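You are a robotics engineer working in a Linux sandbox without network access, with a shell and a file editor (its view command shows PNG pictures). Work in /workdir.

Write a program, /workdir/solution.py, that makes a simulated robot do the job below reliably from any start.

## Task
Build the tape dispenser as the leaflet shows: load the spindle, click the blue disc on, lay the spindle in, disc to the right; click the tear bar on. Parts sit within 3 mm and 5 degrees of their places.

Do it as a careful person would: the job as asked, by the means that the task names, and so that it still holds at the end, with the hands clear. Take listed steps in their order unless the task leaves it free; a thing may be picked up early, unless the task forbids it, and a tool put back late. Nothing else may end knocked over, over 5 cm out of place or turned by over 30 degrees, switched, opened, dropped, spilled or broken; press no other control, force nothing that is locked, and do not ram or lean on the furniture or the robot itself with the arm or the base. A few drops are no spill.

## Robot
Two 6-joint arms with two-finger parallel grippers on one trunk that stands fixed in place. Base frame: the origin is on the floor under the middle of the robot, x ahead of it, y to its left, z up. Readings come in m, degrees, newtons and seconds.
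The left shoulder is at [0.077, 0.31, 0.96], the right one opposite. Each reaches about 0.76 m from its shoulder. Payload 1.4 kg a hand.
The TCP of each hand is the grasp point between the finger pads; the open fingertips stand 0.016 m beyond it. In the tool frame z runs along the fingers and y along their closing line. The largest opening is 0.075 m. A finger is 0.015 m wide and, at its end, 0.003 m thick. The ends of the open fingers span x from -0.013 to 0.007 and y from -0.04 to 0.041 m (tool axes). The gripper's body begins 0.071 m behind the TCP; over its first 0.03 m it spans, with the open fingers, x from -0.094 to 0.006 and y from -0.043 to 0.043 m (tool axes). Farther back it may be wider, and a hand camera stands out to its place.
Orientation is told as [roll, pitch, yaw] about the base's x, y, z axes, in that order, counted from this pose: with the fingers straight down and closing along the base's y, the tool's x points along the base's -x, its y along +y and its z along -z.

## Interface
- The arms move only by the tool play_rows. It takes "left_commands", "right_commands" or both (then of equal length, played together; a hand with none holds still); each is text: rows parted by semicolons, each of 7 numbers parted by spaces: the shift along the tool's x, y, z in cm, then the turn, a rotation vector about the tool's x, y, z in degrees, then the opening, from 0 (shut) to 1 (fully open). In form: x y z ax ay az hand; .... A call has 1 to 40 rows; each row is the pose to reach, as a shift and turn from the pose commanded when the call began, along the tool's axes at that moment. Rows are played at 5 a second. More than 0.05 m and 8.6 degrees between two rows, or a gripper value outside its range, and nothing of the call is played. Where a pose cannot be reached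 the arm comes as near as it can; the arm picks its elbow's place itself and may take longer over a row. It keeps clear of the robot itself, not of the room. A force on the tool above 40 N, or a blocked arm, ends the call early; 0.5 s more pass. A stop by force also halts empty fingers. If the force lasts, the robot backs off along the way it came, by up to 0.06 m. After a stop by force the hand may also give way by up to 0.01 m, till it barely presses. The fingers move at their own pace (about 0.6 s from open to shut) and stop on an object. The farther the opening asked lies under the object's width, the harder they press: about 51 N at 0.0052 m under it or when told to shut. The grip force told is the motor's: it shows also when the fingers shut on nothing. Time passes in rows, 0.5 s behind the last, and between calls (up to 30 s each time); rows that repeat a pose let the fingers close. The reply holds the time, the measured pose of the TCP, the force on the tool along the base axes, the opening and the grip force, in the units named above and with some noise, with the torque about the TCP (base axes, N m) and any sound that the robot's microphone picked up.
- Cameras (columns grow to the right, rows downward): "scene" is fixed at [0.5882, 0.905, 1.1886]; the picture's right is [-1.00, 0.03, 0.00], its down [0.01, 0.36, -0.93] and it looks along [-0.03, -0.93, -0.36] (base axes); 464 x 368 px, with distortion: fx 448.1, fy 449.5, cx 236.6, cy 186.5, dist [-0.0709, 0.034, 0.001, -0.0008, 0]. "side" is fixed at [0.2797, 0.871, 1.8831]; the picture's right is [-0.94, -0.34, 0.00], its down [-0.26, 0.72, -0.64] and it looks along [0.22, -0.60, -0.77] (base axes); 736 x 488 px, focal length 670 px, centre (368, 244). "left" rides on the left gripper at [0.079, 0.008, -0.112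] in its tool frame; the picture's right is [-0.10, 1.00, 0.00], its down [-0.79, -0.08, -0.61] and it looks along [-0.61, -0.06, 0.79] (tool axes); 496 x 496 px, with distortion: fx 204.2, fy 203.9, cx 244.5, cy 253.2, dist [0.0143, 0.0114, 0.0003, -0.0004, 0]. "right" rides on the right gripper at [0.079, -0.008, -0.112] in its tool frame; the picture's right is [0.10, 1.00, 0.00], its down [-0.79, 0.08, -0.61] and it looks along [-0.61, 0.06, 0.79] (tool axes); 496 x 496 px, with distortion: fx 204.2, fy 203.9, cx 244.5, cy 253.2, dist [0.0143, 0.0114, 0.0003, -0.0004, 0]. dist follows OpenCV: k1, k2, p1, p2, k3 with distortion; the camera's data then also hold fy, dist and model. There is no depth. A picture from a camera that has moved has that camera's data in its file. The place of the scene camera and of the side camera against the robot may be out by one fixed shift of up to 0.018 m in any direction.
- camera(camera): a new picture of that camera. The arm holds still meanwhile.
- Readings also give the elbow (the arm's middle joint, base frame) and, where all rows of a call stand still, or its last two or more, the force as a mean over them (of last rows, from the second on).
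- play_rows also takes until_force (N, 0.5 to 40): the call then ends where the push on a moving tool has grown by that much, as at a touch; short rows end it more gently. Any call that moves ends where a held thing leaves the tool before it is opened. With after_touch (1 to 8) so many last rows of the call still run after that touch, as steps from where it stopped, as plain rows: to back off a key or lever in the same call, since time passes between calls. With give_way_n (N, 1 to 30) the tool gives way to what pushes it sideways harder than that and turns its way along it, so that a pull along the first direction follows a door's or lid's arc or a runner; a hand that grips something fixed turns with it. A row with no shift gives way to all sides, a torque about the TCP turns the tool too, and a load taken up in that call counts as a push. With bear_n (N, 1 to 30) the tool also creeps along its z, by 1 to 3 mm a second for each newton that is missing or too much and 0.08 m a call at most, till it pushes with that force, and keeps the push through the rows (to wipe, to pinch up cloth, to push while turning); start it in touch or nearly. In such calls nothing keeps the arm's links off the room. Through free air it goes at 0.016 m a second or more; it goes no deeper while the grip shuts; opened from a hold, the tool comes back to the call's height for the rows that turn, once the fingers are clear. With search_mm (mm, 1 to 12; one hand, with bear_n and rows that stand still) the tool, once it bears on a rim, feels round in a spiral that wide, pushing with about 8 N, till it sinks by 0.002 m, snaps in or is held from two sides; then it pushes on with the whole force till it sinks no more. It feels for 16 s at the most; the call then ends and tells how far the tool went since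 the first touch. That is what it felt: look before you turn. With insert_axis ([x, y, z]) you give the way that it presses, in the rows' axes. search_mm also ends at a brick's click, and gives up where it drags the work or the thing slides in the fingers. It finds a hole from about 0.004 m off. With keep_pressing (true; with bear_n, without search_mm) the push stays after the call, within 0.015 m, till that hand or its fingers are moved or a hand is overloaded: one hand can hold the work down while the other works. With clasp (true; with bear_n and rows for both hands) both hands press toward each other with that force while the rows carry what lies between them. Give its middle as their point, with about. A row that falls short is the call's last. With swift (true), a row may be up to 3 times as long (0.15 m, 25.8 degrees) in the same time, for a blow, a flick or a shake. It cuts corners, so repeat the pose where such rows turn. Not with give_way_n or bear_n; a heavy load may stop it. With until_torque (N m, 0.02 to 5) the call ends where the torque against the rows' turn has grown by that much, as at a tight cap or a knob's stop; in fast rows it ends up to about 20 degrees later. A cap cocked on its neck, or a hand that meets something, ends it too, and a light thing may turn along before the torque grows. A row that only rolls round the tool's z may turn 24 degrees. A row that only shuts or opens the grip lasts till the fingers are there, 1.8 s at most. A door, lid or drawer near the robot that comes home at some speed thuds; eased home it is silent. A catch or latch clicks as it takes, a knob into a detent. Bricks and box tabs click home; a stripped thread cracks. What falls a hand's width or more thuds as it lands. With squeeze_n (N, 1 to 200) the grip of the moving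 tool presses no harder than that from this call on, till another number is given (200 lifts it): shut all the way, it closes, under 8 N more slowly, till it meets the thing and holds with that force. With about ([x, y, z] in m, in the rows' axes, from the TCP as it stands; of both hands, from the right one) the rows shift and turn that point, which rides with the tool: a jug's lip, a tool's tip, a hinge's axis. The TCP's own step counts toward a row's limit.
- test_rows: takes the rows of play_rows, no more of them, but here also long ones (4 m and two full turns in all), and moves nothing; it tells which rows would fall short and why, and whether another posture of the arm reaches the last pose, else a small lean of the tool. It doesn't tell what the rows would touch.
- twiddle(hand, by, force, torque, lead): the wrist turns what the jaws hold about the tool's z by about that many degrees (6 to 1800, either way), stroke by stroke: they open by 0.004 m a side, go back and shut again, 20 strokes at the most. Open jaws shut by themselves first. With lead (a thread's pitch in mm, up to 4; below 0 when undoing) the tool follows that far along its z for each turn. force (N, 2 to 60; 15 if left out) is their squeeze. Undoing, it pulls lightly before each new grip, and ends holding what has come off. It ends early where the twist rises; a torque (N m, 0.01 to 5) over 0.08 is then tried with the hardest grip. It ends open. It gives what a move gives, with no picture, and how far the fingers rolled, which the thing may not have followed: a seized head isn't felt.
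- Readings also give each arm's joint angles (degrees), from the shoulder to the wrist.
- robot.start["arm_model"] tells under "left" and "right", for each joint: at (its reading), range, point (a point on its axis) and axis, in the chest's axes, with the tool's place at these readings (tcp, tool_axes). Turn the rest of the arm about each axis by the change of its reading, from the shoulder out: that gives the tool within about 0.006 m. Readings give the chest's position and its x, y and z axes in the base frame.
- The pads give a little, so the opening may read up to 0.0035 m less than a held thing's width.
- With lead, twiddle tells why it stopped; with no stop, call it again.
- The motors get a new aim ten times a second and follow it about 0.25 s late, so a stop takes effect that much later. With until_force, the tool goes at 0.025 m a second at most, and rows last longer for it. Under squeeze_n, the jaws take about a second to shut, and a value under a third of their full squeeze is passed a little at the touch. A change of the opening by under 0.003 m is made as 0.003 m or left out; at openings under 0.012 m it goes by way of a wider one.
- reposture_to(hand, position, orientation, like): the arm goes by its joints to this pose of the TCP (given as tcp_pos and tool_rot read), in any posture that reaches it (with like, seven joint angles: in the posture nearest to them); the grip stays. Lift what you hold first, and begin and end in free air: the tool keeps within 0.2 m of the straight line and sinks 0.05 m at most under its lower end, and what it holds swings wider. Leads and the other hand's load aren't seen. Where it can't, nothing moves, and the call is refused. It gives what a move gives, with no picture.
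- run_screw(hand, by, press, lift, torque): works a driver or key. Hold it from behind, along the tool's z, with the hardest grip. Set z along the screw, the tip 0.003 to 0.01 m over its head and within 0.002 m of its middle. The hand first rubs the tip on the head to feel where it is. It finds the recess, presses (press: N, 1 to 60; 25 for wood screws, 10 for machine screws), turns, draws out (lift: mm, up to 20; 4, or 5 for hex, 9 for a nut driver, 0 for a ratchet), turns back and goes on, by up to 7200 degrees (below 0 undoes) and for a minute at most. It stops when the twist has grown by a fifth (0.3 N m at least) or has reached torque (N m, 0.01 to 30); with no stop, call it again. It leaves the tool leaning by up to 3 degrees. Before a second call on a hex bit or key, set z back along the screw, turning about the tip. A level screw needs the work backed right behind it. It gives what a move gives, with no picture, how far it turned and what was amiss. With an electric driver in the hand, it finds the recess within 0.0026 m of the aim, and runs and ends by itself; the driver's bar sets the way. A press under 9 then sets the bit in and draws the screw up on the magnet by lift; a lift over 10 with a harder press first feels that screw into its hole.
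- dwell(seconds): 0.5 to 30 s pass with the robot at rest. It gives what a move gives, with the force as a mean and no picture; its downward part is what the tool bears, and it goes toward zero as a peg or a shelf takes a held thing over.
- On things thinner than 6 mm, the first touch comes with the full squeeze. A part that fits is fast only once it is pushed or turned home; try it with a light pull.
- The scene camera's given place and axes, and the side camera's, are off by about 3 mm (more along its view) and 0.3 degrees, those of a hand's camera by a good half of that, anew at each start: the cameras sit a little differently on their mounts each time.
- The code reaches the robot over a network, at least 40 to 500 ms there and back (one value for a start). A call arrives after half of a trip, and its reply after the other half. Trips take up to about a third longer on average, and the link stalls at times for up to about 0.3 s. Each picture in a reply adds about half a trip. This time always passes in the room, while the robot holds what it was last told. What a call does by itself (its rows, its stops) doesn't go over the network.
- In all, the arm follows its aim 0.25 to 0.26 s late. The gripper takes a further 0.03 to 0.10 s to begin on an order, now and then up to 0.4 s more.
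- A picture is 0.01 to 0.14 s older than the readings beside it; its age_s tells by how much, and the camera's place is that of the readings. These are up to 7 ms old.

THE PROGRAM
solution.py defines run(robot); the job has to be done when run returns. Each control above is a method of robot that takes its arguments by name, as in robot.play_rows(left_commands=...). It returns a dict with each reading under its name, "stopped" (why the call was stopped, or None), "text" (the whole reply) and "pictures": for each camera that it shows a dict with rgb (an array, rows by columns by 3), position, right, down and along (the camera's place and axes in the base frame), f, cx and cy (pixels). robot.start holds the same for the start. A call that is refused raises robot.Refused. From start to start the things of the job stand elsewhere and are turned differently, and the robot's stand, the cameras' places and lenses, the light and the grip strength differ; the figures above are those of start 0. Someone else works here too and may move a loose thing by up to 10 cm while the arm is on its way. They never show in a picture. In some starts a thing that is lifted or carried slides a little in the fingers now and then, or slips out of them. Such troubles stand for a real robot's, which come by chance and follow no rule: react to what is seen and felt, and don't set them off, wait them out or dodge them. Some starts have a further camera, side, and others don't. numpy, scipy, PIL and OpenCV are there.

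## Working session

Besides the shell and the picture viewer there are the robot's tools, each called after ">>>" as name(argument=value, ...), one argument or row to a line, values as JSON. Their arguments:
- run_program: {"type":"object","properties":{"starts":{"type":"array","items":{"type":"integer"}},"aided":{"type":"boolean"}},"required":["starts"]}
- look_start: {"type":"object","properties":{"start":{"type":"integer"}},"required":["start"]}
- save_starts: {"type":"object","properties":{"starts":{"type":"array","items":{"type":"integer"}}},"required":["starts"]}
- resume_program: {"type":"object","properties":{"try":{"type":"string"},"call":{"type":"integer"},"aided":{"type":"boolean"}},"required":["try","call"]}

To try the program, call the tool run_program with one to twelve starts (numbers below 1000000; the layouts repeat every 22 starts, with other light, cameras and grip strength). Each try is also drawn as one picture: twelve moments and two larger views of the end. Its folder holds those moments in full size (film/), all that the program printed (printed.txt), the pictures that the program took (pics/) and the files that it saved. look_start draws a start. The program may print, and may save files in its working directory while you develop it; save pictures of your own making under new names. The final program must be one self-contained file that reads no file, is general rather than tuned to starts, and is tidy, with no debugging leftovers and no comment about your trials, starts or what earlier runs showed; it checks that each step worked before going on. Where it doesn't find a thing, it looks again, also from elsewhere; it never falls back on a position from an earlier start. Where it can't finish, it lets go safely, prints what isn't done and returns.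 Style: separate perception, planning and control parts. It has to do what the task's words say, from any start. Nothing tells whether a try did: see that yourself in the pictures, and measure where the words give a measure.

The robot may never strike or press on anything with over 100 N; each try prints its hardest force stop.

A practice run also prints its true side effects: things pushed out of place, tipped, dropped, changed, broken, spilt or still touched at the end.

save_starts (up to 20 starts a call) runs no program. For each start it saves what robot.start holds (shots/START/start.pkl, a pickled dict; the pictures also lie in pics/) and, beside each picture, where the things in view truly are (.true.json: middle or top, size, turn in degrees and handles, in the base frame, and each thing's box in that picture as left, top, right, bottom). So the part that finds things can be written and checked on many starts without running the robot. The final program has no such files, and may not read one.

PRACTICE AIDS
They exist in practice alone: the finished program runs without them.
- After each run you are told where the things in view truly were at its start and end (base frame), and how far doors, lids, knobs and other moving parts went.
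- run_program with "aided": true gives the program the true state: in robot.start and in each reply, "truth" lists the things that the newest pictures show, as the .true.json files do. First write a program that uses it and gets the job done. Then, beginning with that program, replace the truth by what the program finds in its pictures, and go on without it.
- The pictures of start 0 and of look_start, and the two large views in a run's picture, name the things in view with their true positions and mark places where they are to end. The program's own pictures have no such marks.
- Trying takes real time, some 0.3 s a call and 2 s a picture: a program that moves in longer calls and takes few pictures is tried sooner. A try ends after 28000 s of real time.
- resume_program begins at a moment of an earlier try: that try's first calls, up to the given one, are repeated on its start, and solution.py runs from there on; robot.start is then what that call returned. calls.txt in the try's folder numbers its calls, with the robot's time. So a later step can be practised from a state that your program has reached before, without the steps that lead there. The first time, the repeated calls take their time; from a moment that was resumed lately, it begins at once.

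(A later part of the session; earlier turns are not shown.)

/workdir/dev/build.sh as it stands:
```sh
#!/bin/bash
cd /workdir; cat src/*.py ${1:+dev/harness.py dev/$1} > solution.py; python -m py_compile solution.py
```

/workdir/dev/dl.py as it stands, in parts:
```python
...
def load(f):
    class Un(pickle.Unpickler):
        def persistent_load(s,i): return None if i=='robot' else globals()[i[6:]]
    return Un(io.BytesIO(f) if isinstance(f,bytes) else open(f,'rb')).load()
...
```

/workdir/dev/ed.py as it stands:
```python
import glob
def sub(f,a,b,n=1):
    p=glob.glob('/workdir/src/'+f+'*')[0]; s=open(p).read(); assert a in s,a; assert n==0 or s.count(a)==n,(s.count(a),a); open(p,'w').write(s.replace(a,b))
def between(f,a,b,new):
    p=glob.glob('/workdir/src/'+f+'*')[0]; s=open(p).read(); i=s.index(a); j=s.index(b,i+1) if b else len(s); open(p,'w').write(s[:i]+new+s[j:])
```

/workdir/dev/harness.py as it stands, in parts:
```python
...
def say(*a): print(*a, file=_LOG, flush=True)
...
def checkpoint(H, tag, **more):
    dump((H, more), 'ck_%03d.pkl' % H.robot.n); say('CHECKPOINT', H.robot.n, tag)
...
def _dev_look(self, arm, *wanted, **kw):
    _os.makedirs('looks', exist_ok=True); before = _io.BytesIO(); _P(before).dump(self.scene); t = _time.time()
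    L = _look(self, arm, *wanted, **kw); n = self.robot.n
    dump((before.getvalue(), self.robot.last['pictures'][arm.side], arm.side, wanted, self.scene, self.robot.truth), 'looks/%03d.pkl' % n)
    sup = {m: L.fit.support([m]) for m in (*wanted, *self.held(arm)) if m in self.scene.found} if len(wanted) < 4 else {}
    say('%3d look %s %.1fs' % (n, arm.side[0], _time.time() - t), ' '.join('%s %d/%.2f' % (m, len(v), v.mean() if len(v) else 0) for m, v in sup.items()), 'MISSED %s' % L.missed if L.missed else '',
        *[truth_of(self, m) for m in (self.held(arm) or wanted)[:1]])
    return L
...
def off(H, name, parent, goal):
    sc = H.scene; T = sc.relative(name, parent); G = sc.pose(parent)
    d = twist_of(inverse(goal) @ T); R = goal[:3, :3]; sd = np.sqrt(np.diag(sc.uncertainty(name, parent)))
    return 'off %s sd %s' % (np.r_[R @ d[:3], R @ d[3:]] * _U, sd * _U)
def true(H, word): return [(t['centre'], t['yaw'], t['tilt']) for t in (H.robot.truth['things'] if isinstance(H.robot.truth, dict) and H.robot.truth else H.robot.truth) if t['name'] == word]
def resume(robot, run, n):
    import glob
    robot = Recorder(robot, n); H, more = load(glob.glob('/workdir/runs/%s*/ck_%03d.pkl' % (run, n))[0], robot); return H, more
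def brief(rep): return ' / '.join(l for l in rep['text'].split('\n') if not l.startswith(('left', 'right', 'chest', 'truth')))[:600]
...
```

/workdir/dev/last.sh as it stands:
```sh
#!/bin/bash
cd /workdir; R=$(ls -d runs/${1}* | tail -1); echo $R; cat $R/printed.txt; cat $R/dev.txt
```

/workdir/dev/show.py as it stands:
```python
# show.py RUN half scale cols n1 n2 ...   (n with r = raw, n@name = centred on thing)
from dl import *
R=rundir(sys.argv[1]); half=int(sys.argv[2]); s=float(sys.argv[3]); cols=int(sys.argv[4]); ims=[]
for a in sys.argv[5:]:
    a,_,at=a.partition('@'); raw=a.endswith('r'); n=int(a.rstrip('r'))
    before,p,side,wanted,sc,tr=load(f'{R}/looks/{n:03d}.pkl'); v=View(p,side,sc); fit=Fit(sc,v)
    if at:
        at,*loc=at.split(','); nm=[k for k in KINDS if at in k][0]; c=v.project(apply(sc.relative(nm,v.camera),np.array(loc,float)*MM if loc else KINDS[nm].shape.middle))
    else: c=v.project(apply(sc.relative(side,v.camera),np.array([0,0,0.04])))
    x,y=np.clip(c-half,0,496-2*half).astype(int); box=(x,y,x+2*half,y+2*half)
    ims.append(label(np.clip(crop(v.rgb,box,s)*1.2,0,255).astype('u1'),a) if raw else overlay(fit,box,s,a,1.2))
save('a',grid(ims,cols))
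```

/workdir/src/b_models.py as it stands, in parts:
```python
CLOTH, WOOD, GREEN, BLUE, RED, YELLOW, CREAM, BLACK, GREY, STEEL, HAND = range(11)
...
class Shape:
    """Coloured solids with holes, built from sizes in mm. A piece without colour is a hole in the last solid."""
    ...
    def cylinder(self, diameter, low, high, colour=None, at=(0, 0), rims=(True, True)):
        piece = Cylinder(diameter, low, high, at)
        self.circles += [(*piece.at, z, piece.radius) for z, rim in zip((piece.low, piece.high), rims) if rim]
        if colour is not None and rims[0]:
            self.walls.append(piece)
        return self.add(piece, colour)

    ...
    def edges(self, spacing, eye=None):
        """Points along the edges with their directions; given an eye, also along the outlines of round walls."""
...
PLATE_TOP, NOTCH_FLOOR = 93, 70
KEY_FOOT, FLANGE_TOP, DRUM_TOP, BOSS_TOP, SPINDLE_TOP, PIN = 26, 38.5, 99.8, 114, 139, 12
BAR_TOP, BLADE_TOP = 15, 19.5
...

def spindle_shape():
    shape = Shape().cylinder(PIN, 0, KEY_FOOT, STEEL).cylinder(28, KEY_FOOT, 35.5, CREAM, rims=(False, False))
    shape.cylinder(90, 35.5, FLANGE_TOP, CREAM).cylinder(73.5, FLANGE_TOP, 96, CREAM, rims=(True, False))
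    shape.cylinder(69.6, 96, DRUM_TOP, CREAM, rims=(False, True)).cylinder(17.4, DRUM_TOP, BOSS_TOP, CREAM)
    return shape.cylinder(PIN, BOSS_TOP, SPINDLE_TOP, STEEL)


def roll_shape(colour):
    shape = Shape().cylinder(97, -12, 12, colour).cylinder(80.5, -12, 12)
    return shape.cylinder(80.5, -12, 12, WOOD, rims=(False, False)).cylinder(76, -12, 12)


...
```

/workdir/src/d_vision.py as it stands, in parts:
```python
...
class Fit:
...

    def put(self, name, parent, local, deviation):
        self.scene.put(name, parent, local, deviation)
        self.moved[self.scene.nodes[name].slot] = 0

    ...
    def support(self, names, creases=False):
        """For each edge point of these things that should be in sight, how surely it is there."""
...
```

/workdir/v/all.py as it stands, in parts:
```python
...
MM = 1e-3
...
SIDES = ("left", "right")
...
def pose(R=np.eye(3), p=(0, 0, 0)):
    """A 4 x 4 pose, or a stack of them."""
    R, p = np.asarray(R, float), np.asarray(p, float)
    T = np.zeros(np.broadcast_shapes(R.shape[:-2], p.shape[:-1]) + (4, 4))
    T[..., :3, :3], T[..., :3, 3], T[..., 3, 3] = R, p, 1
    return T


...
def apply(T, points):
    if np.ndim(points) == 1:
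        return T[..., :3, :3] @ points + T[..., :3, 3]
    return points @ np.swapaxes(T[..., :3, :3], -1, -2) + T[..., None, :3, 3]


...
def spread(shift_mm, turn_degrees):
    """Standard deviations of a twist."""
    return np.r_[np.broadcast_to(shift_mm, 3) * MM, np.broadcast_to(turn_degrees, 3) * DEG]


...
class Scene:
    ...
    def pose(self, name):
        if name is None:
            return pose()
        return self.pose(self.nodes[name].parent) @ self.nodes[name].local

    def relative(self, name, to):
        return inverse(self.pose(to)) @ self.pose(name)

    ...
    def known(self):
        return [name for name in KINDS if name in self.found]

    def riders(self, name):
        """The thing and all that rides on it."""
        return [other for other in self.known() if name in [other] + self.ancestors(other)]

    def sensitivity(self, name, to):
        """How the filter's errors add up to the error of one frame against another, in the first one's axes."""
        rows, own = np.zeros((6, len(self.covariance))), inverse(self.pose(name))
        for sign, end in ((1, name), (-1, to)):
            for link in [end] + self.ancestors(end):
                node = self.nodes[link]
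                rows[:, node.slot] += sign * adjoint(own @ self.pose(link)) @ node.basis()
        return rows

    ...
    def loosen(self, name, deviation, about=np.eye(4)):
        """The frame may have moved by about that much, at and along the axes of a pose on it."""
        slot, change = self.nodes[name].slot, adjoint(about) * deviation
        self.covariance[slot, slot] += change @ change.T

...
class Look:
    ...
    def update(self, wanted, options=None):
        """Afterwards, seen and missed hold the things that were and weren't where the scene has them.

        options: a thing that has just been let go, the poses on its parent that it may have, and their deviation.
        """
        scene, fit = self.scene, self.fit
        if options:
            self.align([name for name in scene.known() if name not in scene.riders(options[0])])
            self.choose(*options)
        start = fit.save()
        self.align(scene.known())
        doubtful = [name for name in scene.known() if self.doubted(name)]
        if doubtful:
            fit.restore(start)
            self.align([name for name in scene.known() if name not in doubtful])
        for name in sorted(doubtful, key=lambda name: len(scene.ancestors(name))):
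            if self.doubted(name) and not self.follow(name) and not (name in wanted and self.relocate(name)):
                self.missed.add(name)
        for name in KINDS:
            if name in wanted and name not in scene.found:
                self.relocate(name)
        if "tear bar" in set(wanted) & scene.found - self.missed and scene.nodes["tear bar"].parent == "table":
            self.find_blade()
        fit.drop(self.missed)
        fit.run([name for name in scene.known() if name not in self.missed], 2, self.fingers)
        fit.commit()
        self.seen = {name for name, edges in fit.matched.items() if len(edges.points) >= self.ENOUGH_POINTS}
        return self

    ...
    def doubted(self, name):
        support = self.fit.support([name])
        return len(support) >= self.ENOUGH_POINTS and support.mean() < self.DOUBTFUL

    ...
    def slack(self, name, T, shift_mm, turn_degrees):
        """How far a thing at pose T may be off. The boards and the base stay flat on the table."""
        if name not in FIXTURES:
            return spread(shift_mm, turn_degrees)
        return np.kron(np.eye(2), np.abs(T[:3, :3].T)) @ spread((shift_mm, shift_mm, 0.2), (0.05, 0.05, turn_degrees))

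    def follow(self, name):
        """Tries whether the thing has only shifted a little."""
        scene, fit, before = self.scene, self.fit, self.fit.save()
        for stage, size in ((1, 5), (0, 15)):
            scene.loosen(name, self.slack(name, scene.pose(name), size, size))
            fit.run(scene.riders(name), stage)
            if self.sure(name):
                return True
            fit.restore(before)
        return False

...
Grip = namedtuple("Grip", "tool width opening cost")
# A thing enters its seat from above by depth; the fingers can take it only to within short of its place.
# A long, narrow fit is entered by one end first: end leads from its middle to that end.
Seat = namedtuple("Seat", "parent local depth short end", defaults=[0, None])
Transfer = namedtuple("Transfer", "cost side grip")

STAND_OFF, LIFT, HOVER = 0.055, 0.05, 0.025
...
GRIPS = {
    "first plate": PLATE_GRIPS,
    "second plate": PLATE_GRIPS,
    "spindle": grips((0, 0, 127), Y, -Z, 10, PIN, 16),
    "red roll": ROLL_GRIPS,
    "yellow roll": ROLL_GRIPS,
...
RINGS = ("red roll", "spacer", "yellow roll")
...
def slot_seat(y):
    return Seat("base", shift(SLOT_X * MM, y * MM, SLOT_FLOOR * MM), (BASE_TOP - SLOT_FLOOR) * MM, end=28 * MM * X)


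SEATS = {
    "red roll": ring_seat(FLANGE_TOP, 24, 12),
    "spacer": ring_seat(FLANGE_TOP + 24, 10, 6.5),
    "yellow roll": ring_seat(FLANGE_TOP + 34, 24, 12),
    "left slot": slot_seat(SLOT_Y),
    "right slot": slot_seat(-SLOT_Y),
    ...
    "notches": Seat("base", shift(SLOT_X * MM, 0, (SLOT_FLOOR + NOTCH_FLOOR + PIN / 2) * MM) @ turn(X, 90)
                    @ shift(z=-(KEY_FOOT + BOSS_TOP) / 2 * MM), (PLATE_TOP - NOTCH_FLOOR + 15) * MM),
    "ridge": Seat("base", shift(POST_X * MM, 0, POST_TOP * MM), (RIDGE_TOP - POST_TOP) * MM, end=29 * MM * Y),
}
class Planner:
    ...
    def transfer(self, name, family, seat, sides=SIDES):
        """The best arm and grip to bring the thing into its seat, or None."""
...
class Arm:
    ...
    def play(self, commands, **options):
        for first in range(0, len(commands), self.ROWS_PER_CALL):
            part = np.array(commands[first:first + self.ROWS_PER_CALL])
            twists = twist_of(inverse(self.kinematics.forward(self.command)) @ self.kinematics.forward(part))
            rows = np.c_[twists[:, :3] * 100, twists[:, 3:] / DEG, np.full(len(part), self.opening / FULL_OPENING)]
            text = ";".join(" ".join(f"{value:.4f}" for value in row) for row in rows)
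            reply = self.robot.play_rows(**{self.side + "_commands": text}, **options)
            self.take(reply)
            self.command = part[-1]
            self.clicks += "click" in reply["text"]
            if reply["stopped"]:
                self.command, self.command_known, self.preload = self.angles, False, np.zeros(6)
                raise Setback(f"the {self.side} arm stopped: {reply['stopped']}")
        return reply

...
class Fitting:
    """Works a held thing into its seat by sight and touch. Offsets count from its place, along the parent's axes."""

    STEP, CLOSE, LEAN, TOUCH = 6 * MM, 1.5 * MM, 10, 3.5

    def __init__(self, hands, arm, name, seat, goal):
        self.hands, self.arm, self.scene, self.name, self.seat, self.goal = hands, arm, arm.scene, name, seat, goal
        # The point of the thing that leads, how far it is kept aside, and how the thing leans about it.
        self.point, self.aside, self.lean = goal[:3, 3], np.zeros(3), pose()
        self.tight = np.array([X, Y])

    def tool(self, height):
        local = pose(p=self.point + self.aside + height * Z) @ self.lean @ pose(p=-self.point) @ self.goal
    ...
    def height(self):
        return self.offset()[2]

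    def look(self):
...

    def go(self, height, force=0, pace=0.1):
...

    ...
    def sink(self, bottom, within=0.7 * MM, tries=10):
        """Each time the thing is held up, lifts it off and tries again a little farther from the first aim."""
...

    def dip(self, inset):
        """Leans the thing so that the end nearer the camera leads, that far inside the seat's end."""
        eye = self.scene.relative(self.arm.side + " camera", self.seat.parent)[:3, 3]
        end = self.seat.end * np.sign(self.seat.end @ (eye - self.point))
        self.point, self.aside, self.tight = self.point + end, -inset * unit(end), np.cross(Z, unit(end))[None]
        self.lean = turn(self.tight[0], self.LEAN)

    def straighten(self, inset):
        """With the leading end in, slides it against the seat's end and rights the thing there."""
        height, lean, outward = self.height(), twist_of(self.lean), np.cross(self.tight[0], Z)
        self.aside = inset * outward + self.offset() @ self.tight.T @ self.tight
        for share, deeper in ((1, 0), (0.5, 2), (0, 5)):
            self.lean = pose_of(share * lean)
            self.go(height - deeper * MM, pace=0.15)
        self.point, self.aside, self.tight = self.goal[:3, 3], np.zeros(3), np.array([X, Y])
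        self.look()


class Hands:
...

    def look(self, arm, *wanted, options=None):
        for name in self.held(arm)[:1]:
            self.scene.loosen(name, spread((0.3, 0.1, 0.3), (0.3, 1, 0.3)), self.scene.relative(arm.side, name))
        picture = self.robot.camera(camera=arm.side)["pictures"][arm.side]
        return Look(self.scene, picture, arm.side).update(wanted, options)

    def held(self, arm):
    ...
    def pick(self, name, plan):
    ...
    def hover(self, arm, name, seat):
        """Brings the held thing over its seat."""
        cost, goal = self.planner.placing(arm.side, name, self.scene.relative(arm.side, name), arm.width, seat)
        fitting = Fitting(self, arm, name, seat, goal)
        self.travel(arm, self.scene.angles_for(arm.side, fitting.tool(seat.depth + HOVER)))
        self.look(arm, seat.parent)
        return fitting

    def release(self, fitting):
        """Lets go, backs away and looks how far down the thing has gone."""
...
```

View /workdir/start0/pics/000_side.png

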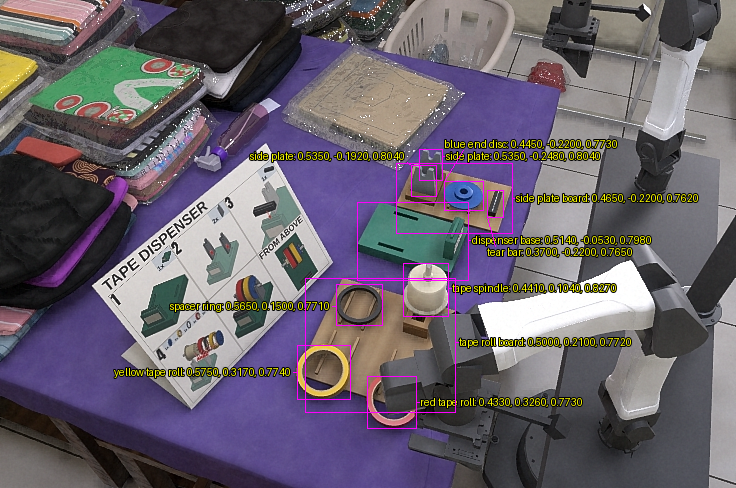

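```bash
cd /workdir; python - <<'E'
import json,glob
f=sorted(glob.glob('shots/3/pics/*side*.true.json')+glob.glob('shots/3/pics/*scene*.true.json'))[0]
d=json.load(open(f))
d=d['things'] if isinstance(d,dict) else d
for t in d: print({k:v for k,v in t.items() if k!='box'})
E
cat dev/dl.py dev/t3.py dev/t9.py dev/p1.py dev/survey.py; ls; ls runs
```

```text
{'name': 'dispenser base', 'centre': [0.426, 0.026, 0.798], 'size': [0.132, 0.21, 0.097], 'yaw': -69.0, 'tilt': 0, 'foot_top_z': [0.75, 0.847]}
{'name': 'side plate', 'centre': [0.435, -0.142, 0.804], 'size': [0.008, 0.056, 0.093], 'yaw': -90.0, 'tilt': 0, 'foot_top_z': [0.758, 0.851]}
{'name': 'side plate', 'centre': [0.435, -0.198, 0.804], 'size': [0.008, 0.056, 0.093], 'yaw': -90.0, 'tilt': 0, 'foot_top_z': [0.758, 0.851]}
{'name': 'tape spindle', 'centre': [0.34, 0.2, 0.827], 'size': [0.09, 0.09, 0.139], 'yaw': -90.0, 'tilt': 0, 'foot_top_z': [0.758, 0.897]}
{'name': 'red tape roll', 'centre': [0.333, 0.392, 0.772], 'size': [0.097, 0.097, 0.024], 'yaw': 26.0, 'tilt': 12, 'foot_top_z': [0.748, 0.796]}
{'name': 'yellow tape roll', 'centre': [0.465, 0.32, 0.778], 'size': [0.097, 0.097, 0.024], 'yaw': -90.0, 'tilt': 0, 'foot_top_z': [0.766, 0.79]}
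{'name': 'spacer ring', 'centre': [0.465, 0.2, 0.771], 'size': [0.092, 0.092, 0.01], 'yaw': -90.0, 'tilt': 0, 'foot_top_z': [0.766, 0.776]}
{'name': 'blue end disc', 'centre': [0.345, -0.17, 0.773], 'size': [0.09, 0.09, 0.014], 'yaw': -90.0, 'tilt': 0, 'foot_top_z': [0.766, 0.78]}
{'name': 'tear bar', 'centre': [0.259, -0.242, 0.765], 'size': [0.07, 0.018, 0.015], 'yaw': -107.0, 'tilt': 0, 'foot_top_z': [0.758, 0.773]}
{'name': 'side plate board', 'centre': [0.365, -0.17, 0.762], 'size': [0.15, 0.24, 0.024], 'yaw': -90.0, 'tilt': 0, 'foot_top_z': [0.75, 0.774]}
{'name': 'tape roll board', 'centre': [0.4, 0.26, 0.772], 'size': [0.24, 0.25, 0.044], 'yaw': -90.0, 'tilt': 0, 'foot_top_z': [0.75, 0.793]}
{'name': 'tape dispenser leaflet', 'centre': [0.721, 0.177, 0.883], 'size': [0.42, 0.193, 0.265], 'yaw': -84.0, 'tilt': 0, 'foot_top_z': [0.75, 1.015]}
import sys, glob, pickle, types, time
sys.path.insert(0,'/workdir')
import lib
from lib import save, grid, label, crop
exec(compile(''.join(open(f).read() for f in sorted(glob.glob('/workdir/src/*.py'))),'/workdir/v/all.py','exec'))
open('/workdir/v/all.py','w').write(''.join(open(f).read() for f in sorted(glob.glob('/workdir/src/*.py'))))
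np.set_printoptions(precision=2,suppress=True,linewidth=200)
U=np.array([1000]*3+[1/DEG]*3)
def survey(i): return pickle.load(open(glob.glob(f'/workdir/runs/00[78]_start{i}/log.pkl')[0],'rb'))
def pics(L): return [list(r['pictures'].items())[0] for n,k,r in L if n=='camera']
TN={'dispenser base':('base',.0485),'side plate board':('plate board',.012),'tape roll board':('roll board',.022),'side plate':('plate',.0465),'blue end disc':('disc',.007),'red tape roll':('red roll',0),'yellow tape roll':('yellow roll',0),'spacer ring':('spacer',0),'tape spindle':('spindle',.0695),'tear bar':('tear bar',.0075)}
def true_poses(tr):
    out={}
    for t in tr:
        if t['name'] in TN:
            n,h=TN[t['name']]
            if n=='plate': n='second plate' if 'first plate' in out else 'first plate'
            R=turn(Z,t['yaw']+90)
            if n=='tear bar' and t['tilt']>60: R=R@turn(Y,90)
            T=pose(p=t['centre'])@R@shift(z=-h)
            if n in FIXTURES: T[2,3]=0.75
            out[n]=(T,t['tilt'])
    return out
def overlay(fit,box=None,s=1,text='',gain=1):
    v=fit.view; box=box or (0,0,*v.size); im=np.clip(crop(v.rgb,box,s)*gain,0,255).astype('u1'); B=fit.bodies()
    for e in [fit.edges(n,B,True) for n in B if n in KINDS]+([fit.finger_edges()] if fit.scene.opening[v.side]>0.074 else []):
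        for p,a,b in zip((e.pixels-box[:2]+.5)*s-.5,e.behind,e.ahead):
            cv2.circle(im,tuple(np.round(p*8).astype(int)),4 if s<2 else 7,(0,255,255) if a!=b else (255,0,255),-1,cv2.LINE_AA,3)
    return label(im,text)
def set_arm(sc,side,p): sc.read_arm(side,camera_pose(p)@inverse(sc.mounts[side]))
new_scene=Scene
import io
def load(f):
    class Un(pickle.Unpickler):
        def persistent_load(s,i): return None if i=='robot' else globals()[i[6:]]
    return Un(io.BytesIO(f) if isinstance(f,bytes) else open(f,'rb')).load()
def rundir(r): return sorted(glob.glob(f'/workdir/runs/{r}*'))[-1] if r!='.' else sorted(glob.glob('/workdir/runs/*'))[-1]
from dl import *
def err(sc,n,TP):
    T=sc.pose(n); G,tilt=TP[n]; k=KINDS[n]; m=np.r_[k.shape.middle,1]
    if n=='tear bar': m=np.array([0,0,.0075,1])
    if n=='base': m[2]=0
    return (T@m-G@m)[:3]*1000
for i in map(int,sys.argv[1:]):
    L=survey(i); sc=Scene(L[0][2]); TP=true_poses(lib.truth(i)); out='%2d '%i
    for j,(side,p) in enumerate(pics(L)):
        t=time.time(); was=set(sc.found); F=Look(sc,p,side).update([n for n in KINDS if n not in PLATES and (j or n not in('plate board','tear bar'))])
        out+='%.1fs%s%s '%(time.time()-t,''.join('-'+n[:3] for n in F.missed),''.join('+'+n[:3] for n in sc.found-was) if j>1 else '')
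    E={n:err(sc,n,TP) for n in sc.found if n in TP and n not in PLATES}; m=np.median(list(E.values()),0)
    print(out,'|',m.round(0),' '.join('%s %.0f'%(n[:3],np.linalg.norm(E[n]-m)) if n in E else n.upper() for n in KINDS if n not in PLATES and n in TP),'| tilt',' '.join('%s %.0f/%.0f'%(n[:3],angle_between(sc.pose(n)[:3,2],Z),TP[n][1]) for n in sc.known() if n in TP and abs((angle_between(sc.pose(n)[:3,2],Z)+5)%180-5-TP[n][1])>2),
      'yaw',' '.join('%.1f'%(twist_of(inverse(TP[n][0])@sc.pose(n))[5]/DEG) for n in FIXTURES if n in TP and n in sc.found))
from dl import *
ims=[]
for i in map(int,sys.argv[1:]):
    L=survey(i); sc=Scene(L[0][2]); TP=true_poses(lib.truth(i)); out='%2d '%i
    for j,(side,p) in enumerate(pics(L)):
        F=Look(sc,p,side).update([n for n in KINDS if n not in PLATES and (j or n not in('plate board','tear bar'))])
        if 'tear bar' in F.seen:
            out+=' %d:%.0f(%.2f,%d)'%(j,angle_between(sc.pose('tear bar')[:3,2],Z),F.glint(),len(F.fit.support(['tear bar'])))
    print(out,TP['tear bar'][1])
from dl import *
import dl, __main__
def load(i):
    class Un(pickle.Unpickler):
        def find_class(s,m,n): return getattr(dl,n) if m in('dl','__main__') else super().find_class(m,n)
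    return Un(open(f'/workdir/v/scene{i}.pkl','rb')).load()
def pitch(g): return np.arccos(abs(g.tool[2,2]))/DEG
if __name__=='__main__':
  for i in map(int,sys.argv[1:]):
    sc=load(i); P=Planner(sc); out='%2d'%i; t=time.time()
    for name,fam,seat in (('spindle',0,'socket'),('first plate',0,'left slot'),('second plate',0,'right slot'),('red roll',0,'red roll'),('spacer',0,'spacer'),('yellow roll',0,'yellow roll'),('disc',0,'boss'),('spindle','reel','notches'),('tear bar',0,'ridge')):
        S=SEATS[seat]; p=P.transfer(name,GRIPS[fam or name],S)
        out+=' | %s '%seat[:3]+('%s%2.0f:%4.1f'%(p.side[0],pitch(p.grip),p.cost) if p else 'NONE    ')
        sc.put(name,S.parent,S.local,spread(1,1))
    print(out,'%.0fs'%(time.time()-t))
def run(robot):
    robot = Recorder(robot); K = {s: Kinematics(robot.start, s) for s in SIDES}
    cmd = {s: tool_pose(robot.start[s + '_tcp_pos'], robot.start[s + '_tool_rot']) for s in SIDES}
    def go(**goals):
        n = 1; Q = {}
        for s, G in goals.items():
            Q[s] = K[s].solve(cmd[s]), K[s].solve(G); d = twist_of(inverse(cmd[s]) @ G)
            assert K[s].margin(Q[s][1]) > 0, (s, Q[s][1] / DEG)
            n = max(n, int(np.linalg.norm(d[:3]) / 0.035) + 1, int(np.linalg.norm(d[3:]) / DEG / 6.5) + 1)
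        kw = {}
        for s in goals:
            path = K[s].forward(np.linspace(*Q[s], n + 1)[1:]); d = twist_of(inverse(cmd[s]) @ path)
            kw[s + '_commands'] = ';'.join(' '.join('%.4f' % x for x in np.r_[r[:3] * 100, r[3:] / DEG, 1]) for r in [*d, d[-1]])
            cmd[s] = path[-1]
        rep = robot.play_rows(**kw)
    P = lambda s, x, y, z, pitch, yaw: tool_pose([x, SIGN[s] * y, z], [0, pitch, -SIGN[s] * yaw])
    go(**{s: P(s, 0.26, 0.22, 1.07, -25, 0) for s in SIDES})
    for s in SIDES: robot.camera(camera=s)
    go(**{s: P(s, 0.26, 0.40, 1.03, -20, 25) for s in SIDES})
    for s in SIDES: robot.camera(camera=s)
    for s in SIDES:
        go(**{s: P(s, 0.38, 0.08, 1.0, -15, 15)}); robot.camera(camera=s)
        go(**{s: P(s, 0.42, 0.25, 0.99, -10, -10)}); robot.camera(camera=s)
        go(**{s: P(s, 0.26, 0.40, 1.03, -20, 25)})
    robot.save()
__pycache__
akin.py
dev
ex1.py
ex2.py
ex3.py
ex_base.py
kin.py
lib.py
m
pics
runs
shots
solution.py
src
start0
v
003_start1
004_start0
005_start2
006_start3
006_start5
007_start0
007_start1
007_start10
007_start11
007_start2
007_start3
007_start4
007_start5
007_start6
007_start7
007_start8
007_start9
008_start12
008_start13
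008_start14
008_start15
008_start16
008_start17
008_start18
008_start19
008_start20
008_start21
009_start2
010_start3
011_start3
012_start3
013_start3
014_start3
015_start3
016_start3
017_start3
018_start3
019_start3
020_start3
021_start3
```

```bash
cd /workdir/dev; export OMP_NUM_THREADS=1 OPENBLAS_NUM_THREADS=1; python - <<'E'
from ed import *
sub('b_','KEY_FOOT, FLANGE_TOP, DRUM_TOP, BOSS_TOP, SPINDLE_TOP, PIN = 26, 38.5, 99.8, 114, 139, 12','KEY_FOOT, FLANGE_TOP, DRUM_TOP, BOSS_TOP, SPINDLE_TOP, PIN = 26, 40, 100, 114, 139, 12')
between('b_','def spindle_shape','def roll_shape','''def spindle_shape():
    shape = Shape().cylinder(PIN, 0, KEY_FOOT, STEEL).cylinder(28, KEY_FOOT, 35.5, CREAM, rims=(False, False))
    shape.cylinder(90, 35.5, 38.4, CREAM).cylinder(73.8, 38.4, 39.6, CREAM, rims=(False, False))
    shape.cylinder(73.8, 39.6, 96, CREAM, rims=(True, False)).cylinder(69.9, 96, DRUM_TOP - 0.2, CREAM, rims=(False, True))
    return shape.cylinder(17.4, DRUM_TOP - 0.2, 112.6, CREAM).cylinder(PIN - 0.3, 112.6, SPINDLE_TOP, STEEL)


''')
sub('g_','''    def dip(self, inset):''','''    def press(self):
        """Pushes the thing home, harder and harder till it clicks."""
        clicks = self.arm.clicks
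        for force in self.PUSHES:
            self.go(min(self.height(), 2 * MM) - 2 * MM, force)
            self.look()
            if self.arm.clicks > clicks:
                return True
        return False

    def dip(self, inset):''')
sub('g_','''    STEP, CLOSE, LEAN, TOUCH = 6 * MM, 1.5 * MM, 10, 3.5
''','''    STEP, CLOSE, LEAN, TOUCH, PUSHES = 6 * MM, 1.5 * MM, 10, 3.5, (10, 20, 30)
''')
E
cat > e7.py <<'E'
def run(robot):
    H, more = resume(robot, '021', 150); sc = H.scene; arm = H.arms[more['side']]
    try:
        name = 'disc'; seat = SEATS['boss']; f = H.hover(arm, name, seat)
        f.sink(6 * MM, 1.0 * MM); say('PRESS', f.press(), brief(H.robot.last)); checkpoint(H, 'pressed', f=f)
        H.release(f); say('RELEASED', off(H, name, seat.parent, f.goal)); checkpoint(H, 'disc on')
        name = 'spindle'; seat = SEATS['notches']; plan = H.planner.transfer(name, GRIPS['reel'], seat); say(plan)
        arm = H.pick(name, plan); checkpoint(H, 'picked reel', side=arm.side)
        f = H.hover(arm, name, seat); f.look(); checkpoint(H, 'hover reel', f=f)
    except Exception: _tb.print_exc()
E
./build.sh e7.py; (python t3.py 0 2 5 7 9 12 14 20; python t9.py 2 4 6 8 9 20 21 0 1 3) 2>&1 | cut -c1-260
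```

```text
 0 2.0s 1.4s 0.2s 0.2s 0.3s 0.2s 0.3s 0.2s  | [-11. -14.  -3.] bas 4 spi 1 red 6 yel 6 dis 7 rol 3 pla 8 spa 2 tea 8 | tilt tea 2/0 yaw -1.3 -1.4 -1.3
 2 1.8s 1.3s 0.5s-sec 0.3s 0.2s 0.2s 0.2s 0.2s  | [ 2. -7. -1.] bas 3 spi 3 red 5 yel 4 dis 8 rol 2 pla 8 spa 1 tea 9 | tilt  yaw -1.4 -1.1 -1.5
 5 1.9s 1.6s 0.2s 0.2s 0.3s 0.2s 0.3s 0.2s  | [ 2.  0. -2.] bas 1 spi 1 red 2 yel 2 dis 2 rol 1 pla 1 spa 1 tea 1 | tilt  yaw 0.3 -0.2 -0.2
 7 1.8s 1.4s 0.3s 0.3s 0.5s-sec 0.2s 0.3s 0.2s  | [-1.  5. -2.] bas 2 spi 1 red 3 yel 4 dis 4 rol 2 pla 5 spa 2 tea 5 | tilt  yaw 0.9 0.7 0.9
 9 1.8s 1.5s 0.5s-fir 0.2s 0.3s 0.2s 0.3s 0.2s  | [-2. -5. -2.] bas 2 spi 3 red 3 yel 3 dis 4 rol 2 pla 4 spa 2 tea 6 | tilt  yaw -0.8 -0.8 -0.8
12 2.1s 1.2s 0.2s 0.2s 0.3s 0.2s 0.3s 0.2s  | [ 7.  1. -1.] bas 1 spi 1 red 1 yel 2 dis 1 rol 1 spa 0 tea 2 | tilt  yaw 0.3 0.5
14 1.8s 1.6s 0.4s 0.6s-spa 0.3s 0.2s 0.3s 0.2s  | [ 3.  1. -2.] bas 0 spi 1 red 1 yel 1 dis 2 rol 0 pla 2 spa 1 tea 1 | tilt  yaw -0.0 -0.2 -0.1
20 1.7s 1.8s 0.3s 0.4s 0.4s 0.2s 0.3s 0.4s  | [ 9.  3. -1.] bas 1 spi 1 red 3 yel 2 dis 3 rol 1 pla 3 spa 1 tea 8 | tilt tea 83/90 yaw 0.0 0.4 0.5
 2  1:89(0.08,31) 3:90(0.21,35) 4:91(-0.63,19) 90
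 4  1:92(-0.39,36) 2:92(-0.17,24) 3:92(0.15,39) 4:84(0.16,31) 90
 6  1:90(0.21,22) 3:92(0.26,21) 4:92(0.31,29) 7:91(0.43,42) 90
 8  1:89(0.15,36) 3:90(0.46,34) 7:89(0.15,38) 90
 9  1:90(0.50,34) 2:92(0.15,18) 3:92(0.30,37) 4:91(0.15,16) 7:92(0.41,36) 90
20  1:84(0.23,34) 3:82(0.15,33) 4:83(0.10,28) 6:84(0.28,24) 7:83(0.15,61) 90
21  1:89(0.20,50) 2:89(0.35,23) 3:89(0.15,26) 90
 0  1:1(0.55,21) 3:2(0.53,33) 4:1(0.66,32) 6:1(0.60,44) 7:2(0.70,56) 0
 1  1:2(0.63,28) 3:1(0.52,37) 4:1(0.43,33) 0
 3  1:2(0.52,36) 3:1(0.27,41) 0
```

>>> resume_program(
  try="021_start3",
  call=150,
  aided=true,
)

```text
start 3: the program ran to its end; ended at 360 s after 25 calls; force stops 0; side effects: none; picture: runs/022_start3/film.png
truly, at the start (base frame, m): dispenser base middle [0.426, 0.026, 0.798], turned -69.0 degrees; side plate middle [0.435, -0.142, 0.804], turned -90.0 degrees; side plate middle [0.435, -0.198, 0.804], turned -90.0 degrees; tape spindle middle [0.34, 0.2, 0.827], turned -90.0 degrees; red tape roll middle [0.333, 0.392, 0.772], turned 26.0 degrees; yellow tape roll middle [0.465, 0.32, 0.778], turned -90.0 degrees; spacer ring middle [0.465, 0.2, 0.771], turned -90.0 degrees; blue end disc middle [0.345, -0.17, 0.773], turned -90.0 degrees; tear bar middle [0.259, -0.242, 0.765], turned -107.0 degrees; side plate board middle [0.365, -0.17, 0.762], turned -90.0 degrees; tape roll board middle [0.4, 0.26, 0.772], turned -90.0 degrees; tape dispenser leaflet middle [0.721, 0.177, 0.883], turned -84.0 degrees
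truly, at the end (base frame, m): dispenser base middle [0.426, 0.026, 0.798], turned -69.0 degrees; side plate middle [0.441, 0.084, 0.808], turned -69.0 degrees; side plate middle [0.476, -0.007, 0.808], turned -69.0 degrees; tape spindle middle [0.34, 0.199, 0.827], turned -91.0 degrees; red tape roll middle [0.34, 0.2, 0.81], turned -25.0 degrees; yellow tape roll middle [0.34, 0.2, 0.844], turned -84.0 degrees; spacer ring middle [0.341, 0.199, 0.827], turned -98.0 degrees; blue end disc middle [0.34, 0.199, 0.864], turned -130.0 degrees; tear bar middle [0.259, -0.242, 0.765], turned -107.0 degrees; tape roll board middle [0.4, 0.26, 0.772], turned -90.0 degrees; side plate board middle [0.365, -0.169, 0.762], turned -90.0 degrees; tape dispenser leaflet middle [0.721, 0.177, 0.883], turned -84.0 degrees
Traceback (most recent call last):
  File "solution.py", line 1670, in run
    arm = H.pick(name, plan); checkpoint(H, 'picked reel', side=arm.side)
  File "solution.py", line 1513, in pick
    raise Setback(f"the {name} isn't where it was")
<run_path>.Setback: the spindle isn't where it was
```

```bash
cd /workdir/dev; ./last.sh 022 | cut -c1-230
```

```text
runs/022_start3
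Traceback (most recent call last):
  File "solution.py", line 1670, in run
    arm = H.pick(name, plan); checkpoint(H, 'picked reel', side=arm.side)
  File "solution.py", line 1513, in pick
    raise Setback(f"the {name} isn't where it was")
<run_path>.Setback: the spindle isn't where it was
152 look l 2.0s spindle 27/0.52 disc 117/0.83 MISSED {'spacer'} true-est [-1.1 -7.   0.5] low 920 tilt 1/1
154 look l 1.9s spindle 10/0.76 disc 117/0.80 MISSED {'spacer'} true-est [-0.8 -6.7  1.3] low 901 tilt 0/1
154   seen off [-0.6  0.5 43.3] rot [0.1 0.2 0.2] F [-0.8  0.8  1.2]
155   go 37.3/0 off [-0.3  0.2 37.9] rot [0.1 0.2 0.2] F [-0.4  0.5  1.6]
156   go 31.9/0 off [-0.6  0.1 31.7] rot [ 0. -0. -0.] F [ 1.2 -0.3  1.3]
157   go 25.7/0 off [-0.2 -0.1 25.2] rot [-0.  -0.2 -0. ] F [ 0.  -0.2  1.6]
158   go 19.2/0 off [-0.8  0.3 18.6] rot [ 0. -0.  0.] F [-1.2 -0.4  0.8]
159   go 12.6/0 off [-0.8  0.2 12.8] rot [-0.  -0.1 -0. ] F [-0.1 -0.7  2. ]
160   go 6.8/0 off [-1.   0.3  6.4] rot [ 0. -0. -0.] F [-0.3 -0.3  1.7]
161 look l 3.0s spindle 28/0.22 disc 110/0.81 MISSED {'spindle'} true-est [-0.6 -6.6  1. ] low 864 tilt 0/0
161   seen off [-0.5  0.5  6.6] rot [-0.1 -0.1  0.6] F [-0.3 -0.3  1.7]
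162   go 0.0/10 off [-1.3  0.3  2.6] rot [0.1 0.3 0.1] F [-1.6  0.7 14.6]
163 look l 4.1s spindle 39/0.18 disc 109/0.76 MISSED {'spindle'} true-est [-1.3 -6.7  0.7] low 858 tilt 0/1
163   seen off [ 0.2 -0.5  0.9] rot [-0.6 -0.4  0.4] F [-1.6  0.7 14.6]
   ! 164 {'heard': 'snap'}
164   go -1.1/20 off [-3.1  1.   1.6] rot [0.3 0.5 0.3] F [-0.7  2.3 19.2]
165 look l 3.7s spindle 46/0.15 disc 113/0.76 MISSED {'spindle'} true-est [-1.1 -6.7  1.1] low 857 tilt 1/1
165   seen off [ 0.  -0.4 -0.5] rot [-0.4 -0.3  0.6] F [-0.7  2.3 19.2]
166   go -2.5/30 off [-6.6  2.9 -2.1] rot [0.4 1.4 0.4] F [-0.8  0.5 23.7]
167 look l 3.5s spindle 46/0.16 disc 110/0.77 MISSED {'spindle'} true-est [-0.2 -6.7  1. ] low 857 tilt 1/1
167   seen off [ 0.1 -0.4 -0.5] rot [-0.7 -0.2  0.4] F [-0.8  0.5 23.7]
PRESS False taken
CHECKPOINT 167 pressed
171 look l 2.0s disc 99/0.77 MISSED {'spindle', 'spacer'} true-est [-1.  -6.8  1. ] low 857 tilt 0/0
RELEASED off [-0.  -0.2 -0.5 -0.2 -0.3 -0. ] sd [0.5 0.2 0.5 0.4 0.5 1. ]
CHECKPOINT 171 disc on
Transfer(cost=np.float64(5.065178809813158), side='right', grip=Grip(tool=array([[-0.4, -0.9,  0.3, -0. ],
       [-0.7,  0.5,  0.6, -0. ],
       [-0.6,  0. , -0.8,  0.1],
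       [ 0. ,  0. ,  0. ,  1. ]]), width=0.012, opening=0.044, cost=1.3061224489795917))
175 look r 2.7s spindle 38/0.29 MISSED {'spindle', 'spacer'} true-est [-1.  -6.9  1.1] low 758 tilt 0/0
```

```bash
cd /workdir/dev; export OMP_NUM_THREADS=1 OPENBLAS_NUM_THREADS=1; python show.py 022 90 2.6 3 163r@disc 171r@disc 175r@disc 163@disc 171@disc 175@disc
```

```text
(no output)
```

View /workdir/v/a.png

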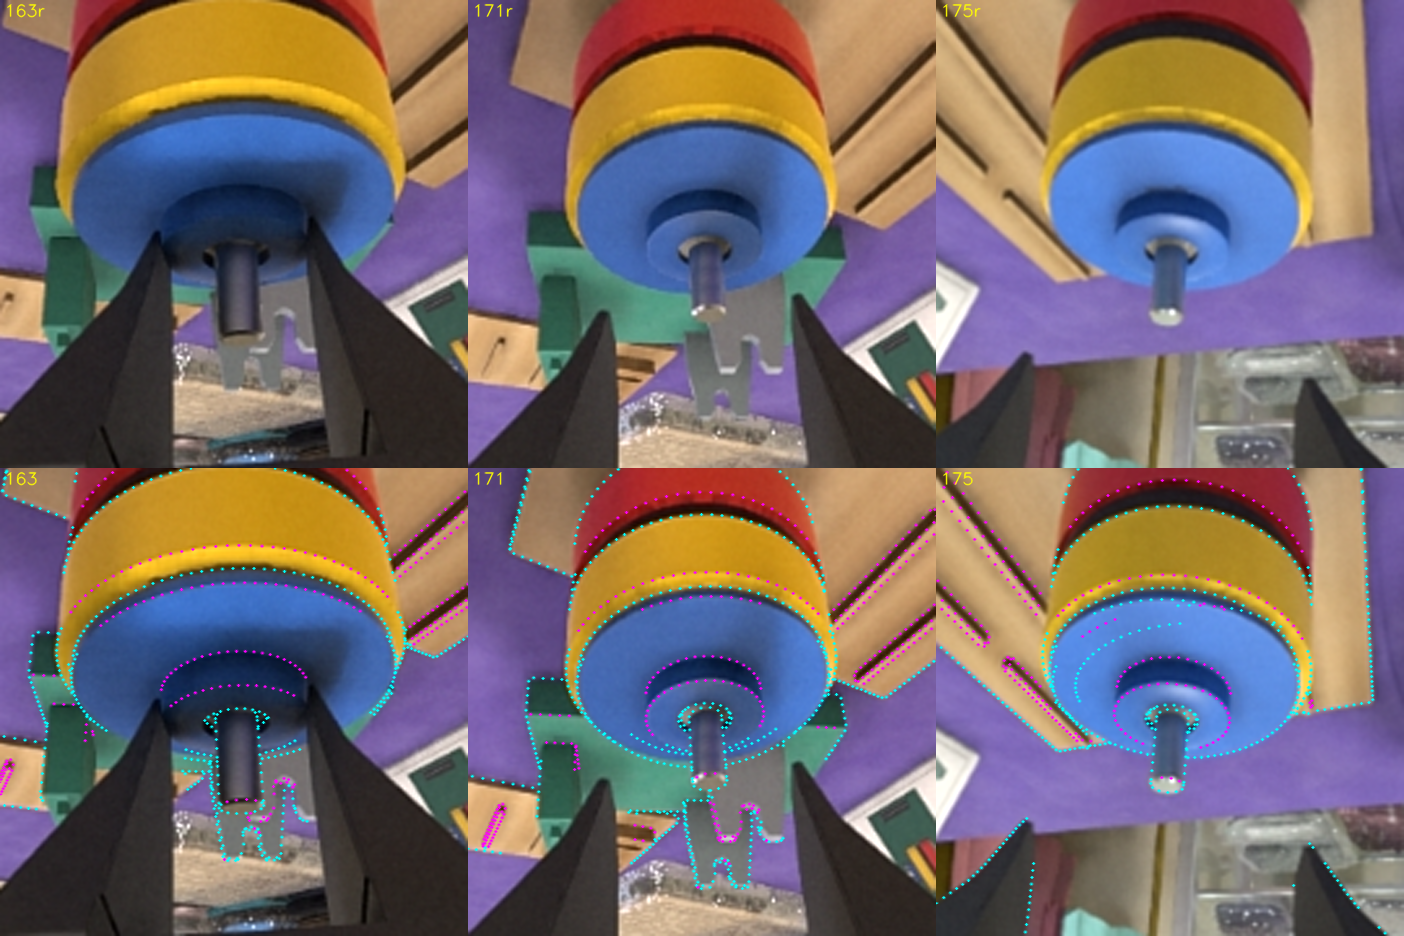

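```bash
cd /workdir/dev; export OMP_NUM_THREADS=1 OPENBLAS_NUM_THREADS=1; python - <<'E'
from ed import *
sub('g_','''self.clicks += "click" in reply["text"]''','''self.clicks += any(sound in str(reply.get("heard")) for sound in ("snap", "click"))''')
# group support, seated things
sub('e_','''        doubtful = [name for name in scene.known() if self.doubted(name)]
''','''        doubtful = [name for name in scene.known() if (name in wanted or not scene.built_in(name)) and self.doubted(name)]
''')
sub('e_','''        self.seen = {name for name, edges in fit.matched.items() if len(edges.points) >= self.ENOUGH_POINTS}
''','''        counts = {name: len(edges.points) for name, edges in fit.matched.items()}
        self.seen = {name for name in scene.known() if name not in self.missed
                     and sum(counts.get(rider, 0) for rider in scene.riders(name)) >= self.ENOUGH_POINTS}
''')
sub('e_','''        support = self.fit.support([name])
        return len(support) >= self.ENOUGH_POINTS and support.mean() < self.DOUBTFUL''','''        support = self.fit.support(self.scene.riders(name))
        return len(support) >= self.ENOUGH_POINTS and support.mean() < self.DOUBTFUL''')
sub('e_','''        support = self.fit.support([name])
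        needed''','''        support = self.fit.support(self.scene.riders(name))
        needed''')
sub('e_','''            scene.loosen(name, self.slack(name, scene.pose(name), size, size))
''','''            if scene.nodes[name].parent in SIDES:
                scene.slide(name, size / 2, size)
            else:
                scene.loosen(name, self.slack(name, scene.pose(name), size, size))
''')
sub('c_','''    def sensitivity(self''','''    def built_in(self, name):
        return self.nodes[name].parent in ("base", "spindle")

    def sensitivity(self''')
sub('c_','''    def put(self, name, parent, local, deviation):
        """Starts''','''    def slide(self, name, shift_mm, turn_degrees):
        """The held thing may have slid between the pads by about that much."""
        deviation = spread(shift_mm * np.array([1, 0.1, 1]), turn_degrees * np.array([0.2, 1, 0.2]))
        self.loosen(name, deviation, self.relative(self.nodes[name].parent, name))

    def put(self, name, parent, local, deviation):
        """Starts''')
sub('h_','''    def look(self, arm, *wanted, options=None):
        for name in self.held(arm)[:1]:
            self.scene.loosen(name, spread((0.3, 0.1, 0.3), (0.3, 1, 0.3)), self.scene.relative(arm.side, name))
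''','''    def look(self, arm, *wanted, options=None):
        for name in self.held(arm)[:1]:
            self.scene.slide(name, 0.4, 1.2)
''')
sub('h_','''seat.depth + HOVER)))
''','''seat.depth + HOVER)))
        self.scene.slide(name, 1.5, 4)
''')
# seats
between('f_','# A thing enters its seat','Transfer =','''# A thing enters its seat from above by depth; the fingers can take it only to within short of its place.
# A long, narrow fit is entered by one end first: ends lead from the thing's middle to those that may go first.
Seat = namedtuple("Seat", "parent local depth short ends middle", defaults=[0, (), np.zeros(3)])
''')
sub('f_','end=28 * MM * X)','ends=np.outer((28 * MM, -28 * MM), X))')
sub('f_','end=29 * MM * Y)','ends=np.outer((29 * MM, -29 * MM), Y))')
sub('f_','(PLATE_TOP - NOTCH_FLOOR + 15) * MM),','''(PLATE_TOP - NOTCH_FLOOR + 12) * MM,
                    ends=np.outer(-44 * MM, Y), middle=(KEY_FOOT + BOSS_TOP) / 2 * MM * Z),''')
sub('g_','self.point, self.aside, self.lean = goal[:3, 3], np.zeros(3), pose()','self.point, self.aside, self.lean = apply(goal, seat.middle), np.zeros(3), pose()')
sub('g_','end = self.seat.end * np.sign(self.seat.end @ (eye - self.point))','end = self.seat.ends[np.argmax(self.seat.ends @ (eye - self.point))]')
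sub('g_','self.point, self.aside, self.tight = self.goal[:3, 3], np.zeros(3), np.array([X, Y])','self.point, self.aside, self.tight = apply(self.goal, self.seat.middle), np.zeros(3), np.array([X, Y])')
E
sed -i "s/sup = {m: L.fit.support(\[m\]) for m in (\*wanted, \*self.held(arm))/sup = {m: L.fit.support(self.scene.riders(m)) for m in (*wanted, *self.held(arm)[:1])/" harness.py
cat > e7.py <<'E'
def run(robot):
    H, more = resume(robot, '022', 171); sc = H.scene
    for n, k in zip((*RINGS, 'disc'), (*RINGS, 'boss')): sc.put(n, 'spindle', SEATS[k].local, spread((0.5, 0.5, 0.3), 0.3))
    try:
        name = 'spindle'; seat = SEATS['notches']; plan = H.planner.transfer(name, GRIPS['reel'], seat)
        arm = H.pick(name, plan); checkpoint(H, 'picked reel', side=arm.side)
        f = H.hover(arm, name, seat); f.look(); checkpoint(H, 'hover reel', f=f)
    except Exception: _tb.print_exc()
E
./build.sh e7.py
```

```text
(no output)
```

>>> resume_program(
  try="022_start3",
  call=171,
  aided=true,
)

```text
start 3: the program ran to its end; ended at 385 s after 16 calls; force stops 0; side effects: td spindle is still touched; picture: runs/023_start3/film.png
truly, at the start (base frame, m): dispenser base middle [0.426, 0.026, 0.798], turned -69.0 degrees; side plate middle [0.435, -0.142, 0.804], turned -90.0 degrees; side plate middle [0.435, -0.198, 0.804], turned -90.0 degrees; tape spindle middle [0.34, 0.2, 0.827], turned -90.0 degrees; red tape roll middle [0.333, 0.392, 0.772], turned 26.0 degrees; yellow tape roll middle [0.465, 0.32, 0.778], turned -90.0 degrees; spacer ring middle [0.465, 0.2, 0.771], turned -90.0 degrees; blue end disc middle [0.345, -0.17, 0.773], turned -90.0 degrees; tear bar middle [0.259, -0.242, 0.765], turned -107.0 degrees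; side plate board middle [0.365, -0.17, 0.762], turned -90.0 degrees; tape roll board middle [0.4, 0.26, 0.772], turned -90.0 degrees; tape dispenser leaflet middle [0.721, 0.177, 0.883], turned -84.0 degrees
truly, at the end (base frame, m): dispenser base middle [0.426, 0.026, 0.798], turned -69.0 degrees; side plate middle [0.441, 0.084, 0.808], turned -69.0 degrees; side plate middle [0.476, -0.007, 0.808], turned -69.0 degrees; tape spindle middle [0.462, 0.031, 0.88], turned -164.0 degrees; red tape roll middle [0.456, 0.048, 0.878], turned -158.0 degrees; yellow tape roll middle [0.468, 0.016, 0.88], turned -163.0 degrees; spacer ring middle [0.462, 0.032, 0.879], turned -166.0 degrees; blue end disc middle [0.475, -0.003, 0.883], turned 104.0 degrees; tear bar middle [0.259, -0.242, 0.765], turned -107.0 degrees; side plate board middle [0.365, -0.169, 0.762], turned -90.0 degrees; tape dispenser leaflet middle [0.721, 0.177, 0.883], turned -84.0 degrees; tape roll board middle [0.4, 0.26, 0.772], turned -90.0 degrees; bagged beige trousers middle [0.652, -0.423, 0.779], turned -103.0 degrees; folded sarong middle [0.653, -0.424, 0.759], turned -103.0 degrees; open laundry bag middle [0.665, -0.427, 0.771]
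```

```bash
cd /workdir/dev; ./last.sh | cut -c1-230
```

```text
runs/023_start3
175 look r 1.6s spindle 284/0.67  true-est [-0.9 -6.9  1.1] low 758 tilt 0/0
177 look r 1.3s spindle 328/0.67  true-est [-1.  -6.9  1.1] low 758 tilt 0/0
181 look r 1.8s spindle 345/0.68  true-est [-0.7 -6.   2.3] low 758 tilt 0/0
183 look r 2.0s spindle 346/0.70  true-est [-0.8 -6.2  1.1] low 798 tilt 2/2
CHECKPOINT 183 picked reel
186 look r 2.4s base 176/0.81 spindle 344/0.74  true-est [ 1.3 -5.2  1.8] low 812 tilt 86/86
187 look r 4.4s base 176/0.82 spindle 345/0.73  true-est [ 0.3 -5.2  1.9] low 812 tilt 86/86
187   seen off [ 1.1 -7.5 42.1] rot [-3.5  0.9 -0.1] F [-0.5  0.1 -0.9]
CHECKPOINT 187 hover reel
```

```bash
cd /workdir/dev; export OMP_NUM_THREADS=1 OPENBLAS_NUM_THREADS=1; python show.py 023 130 2.4 2 187r@spindle 187@spindle
```

```text
(no output)
```

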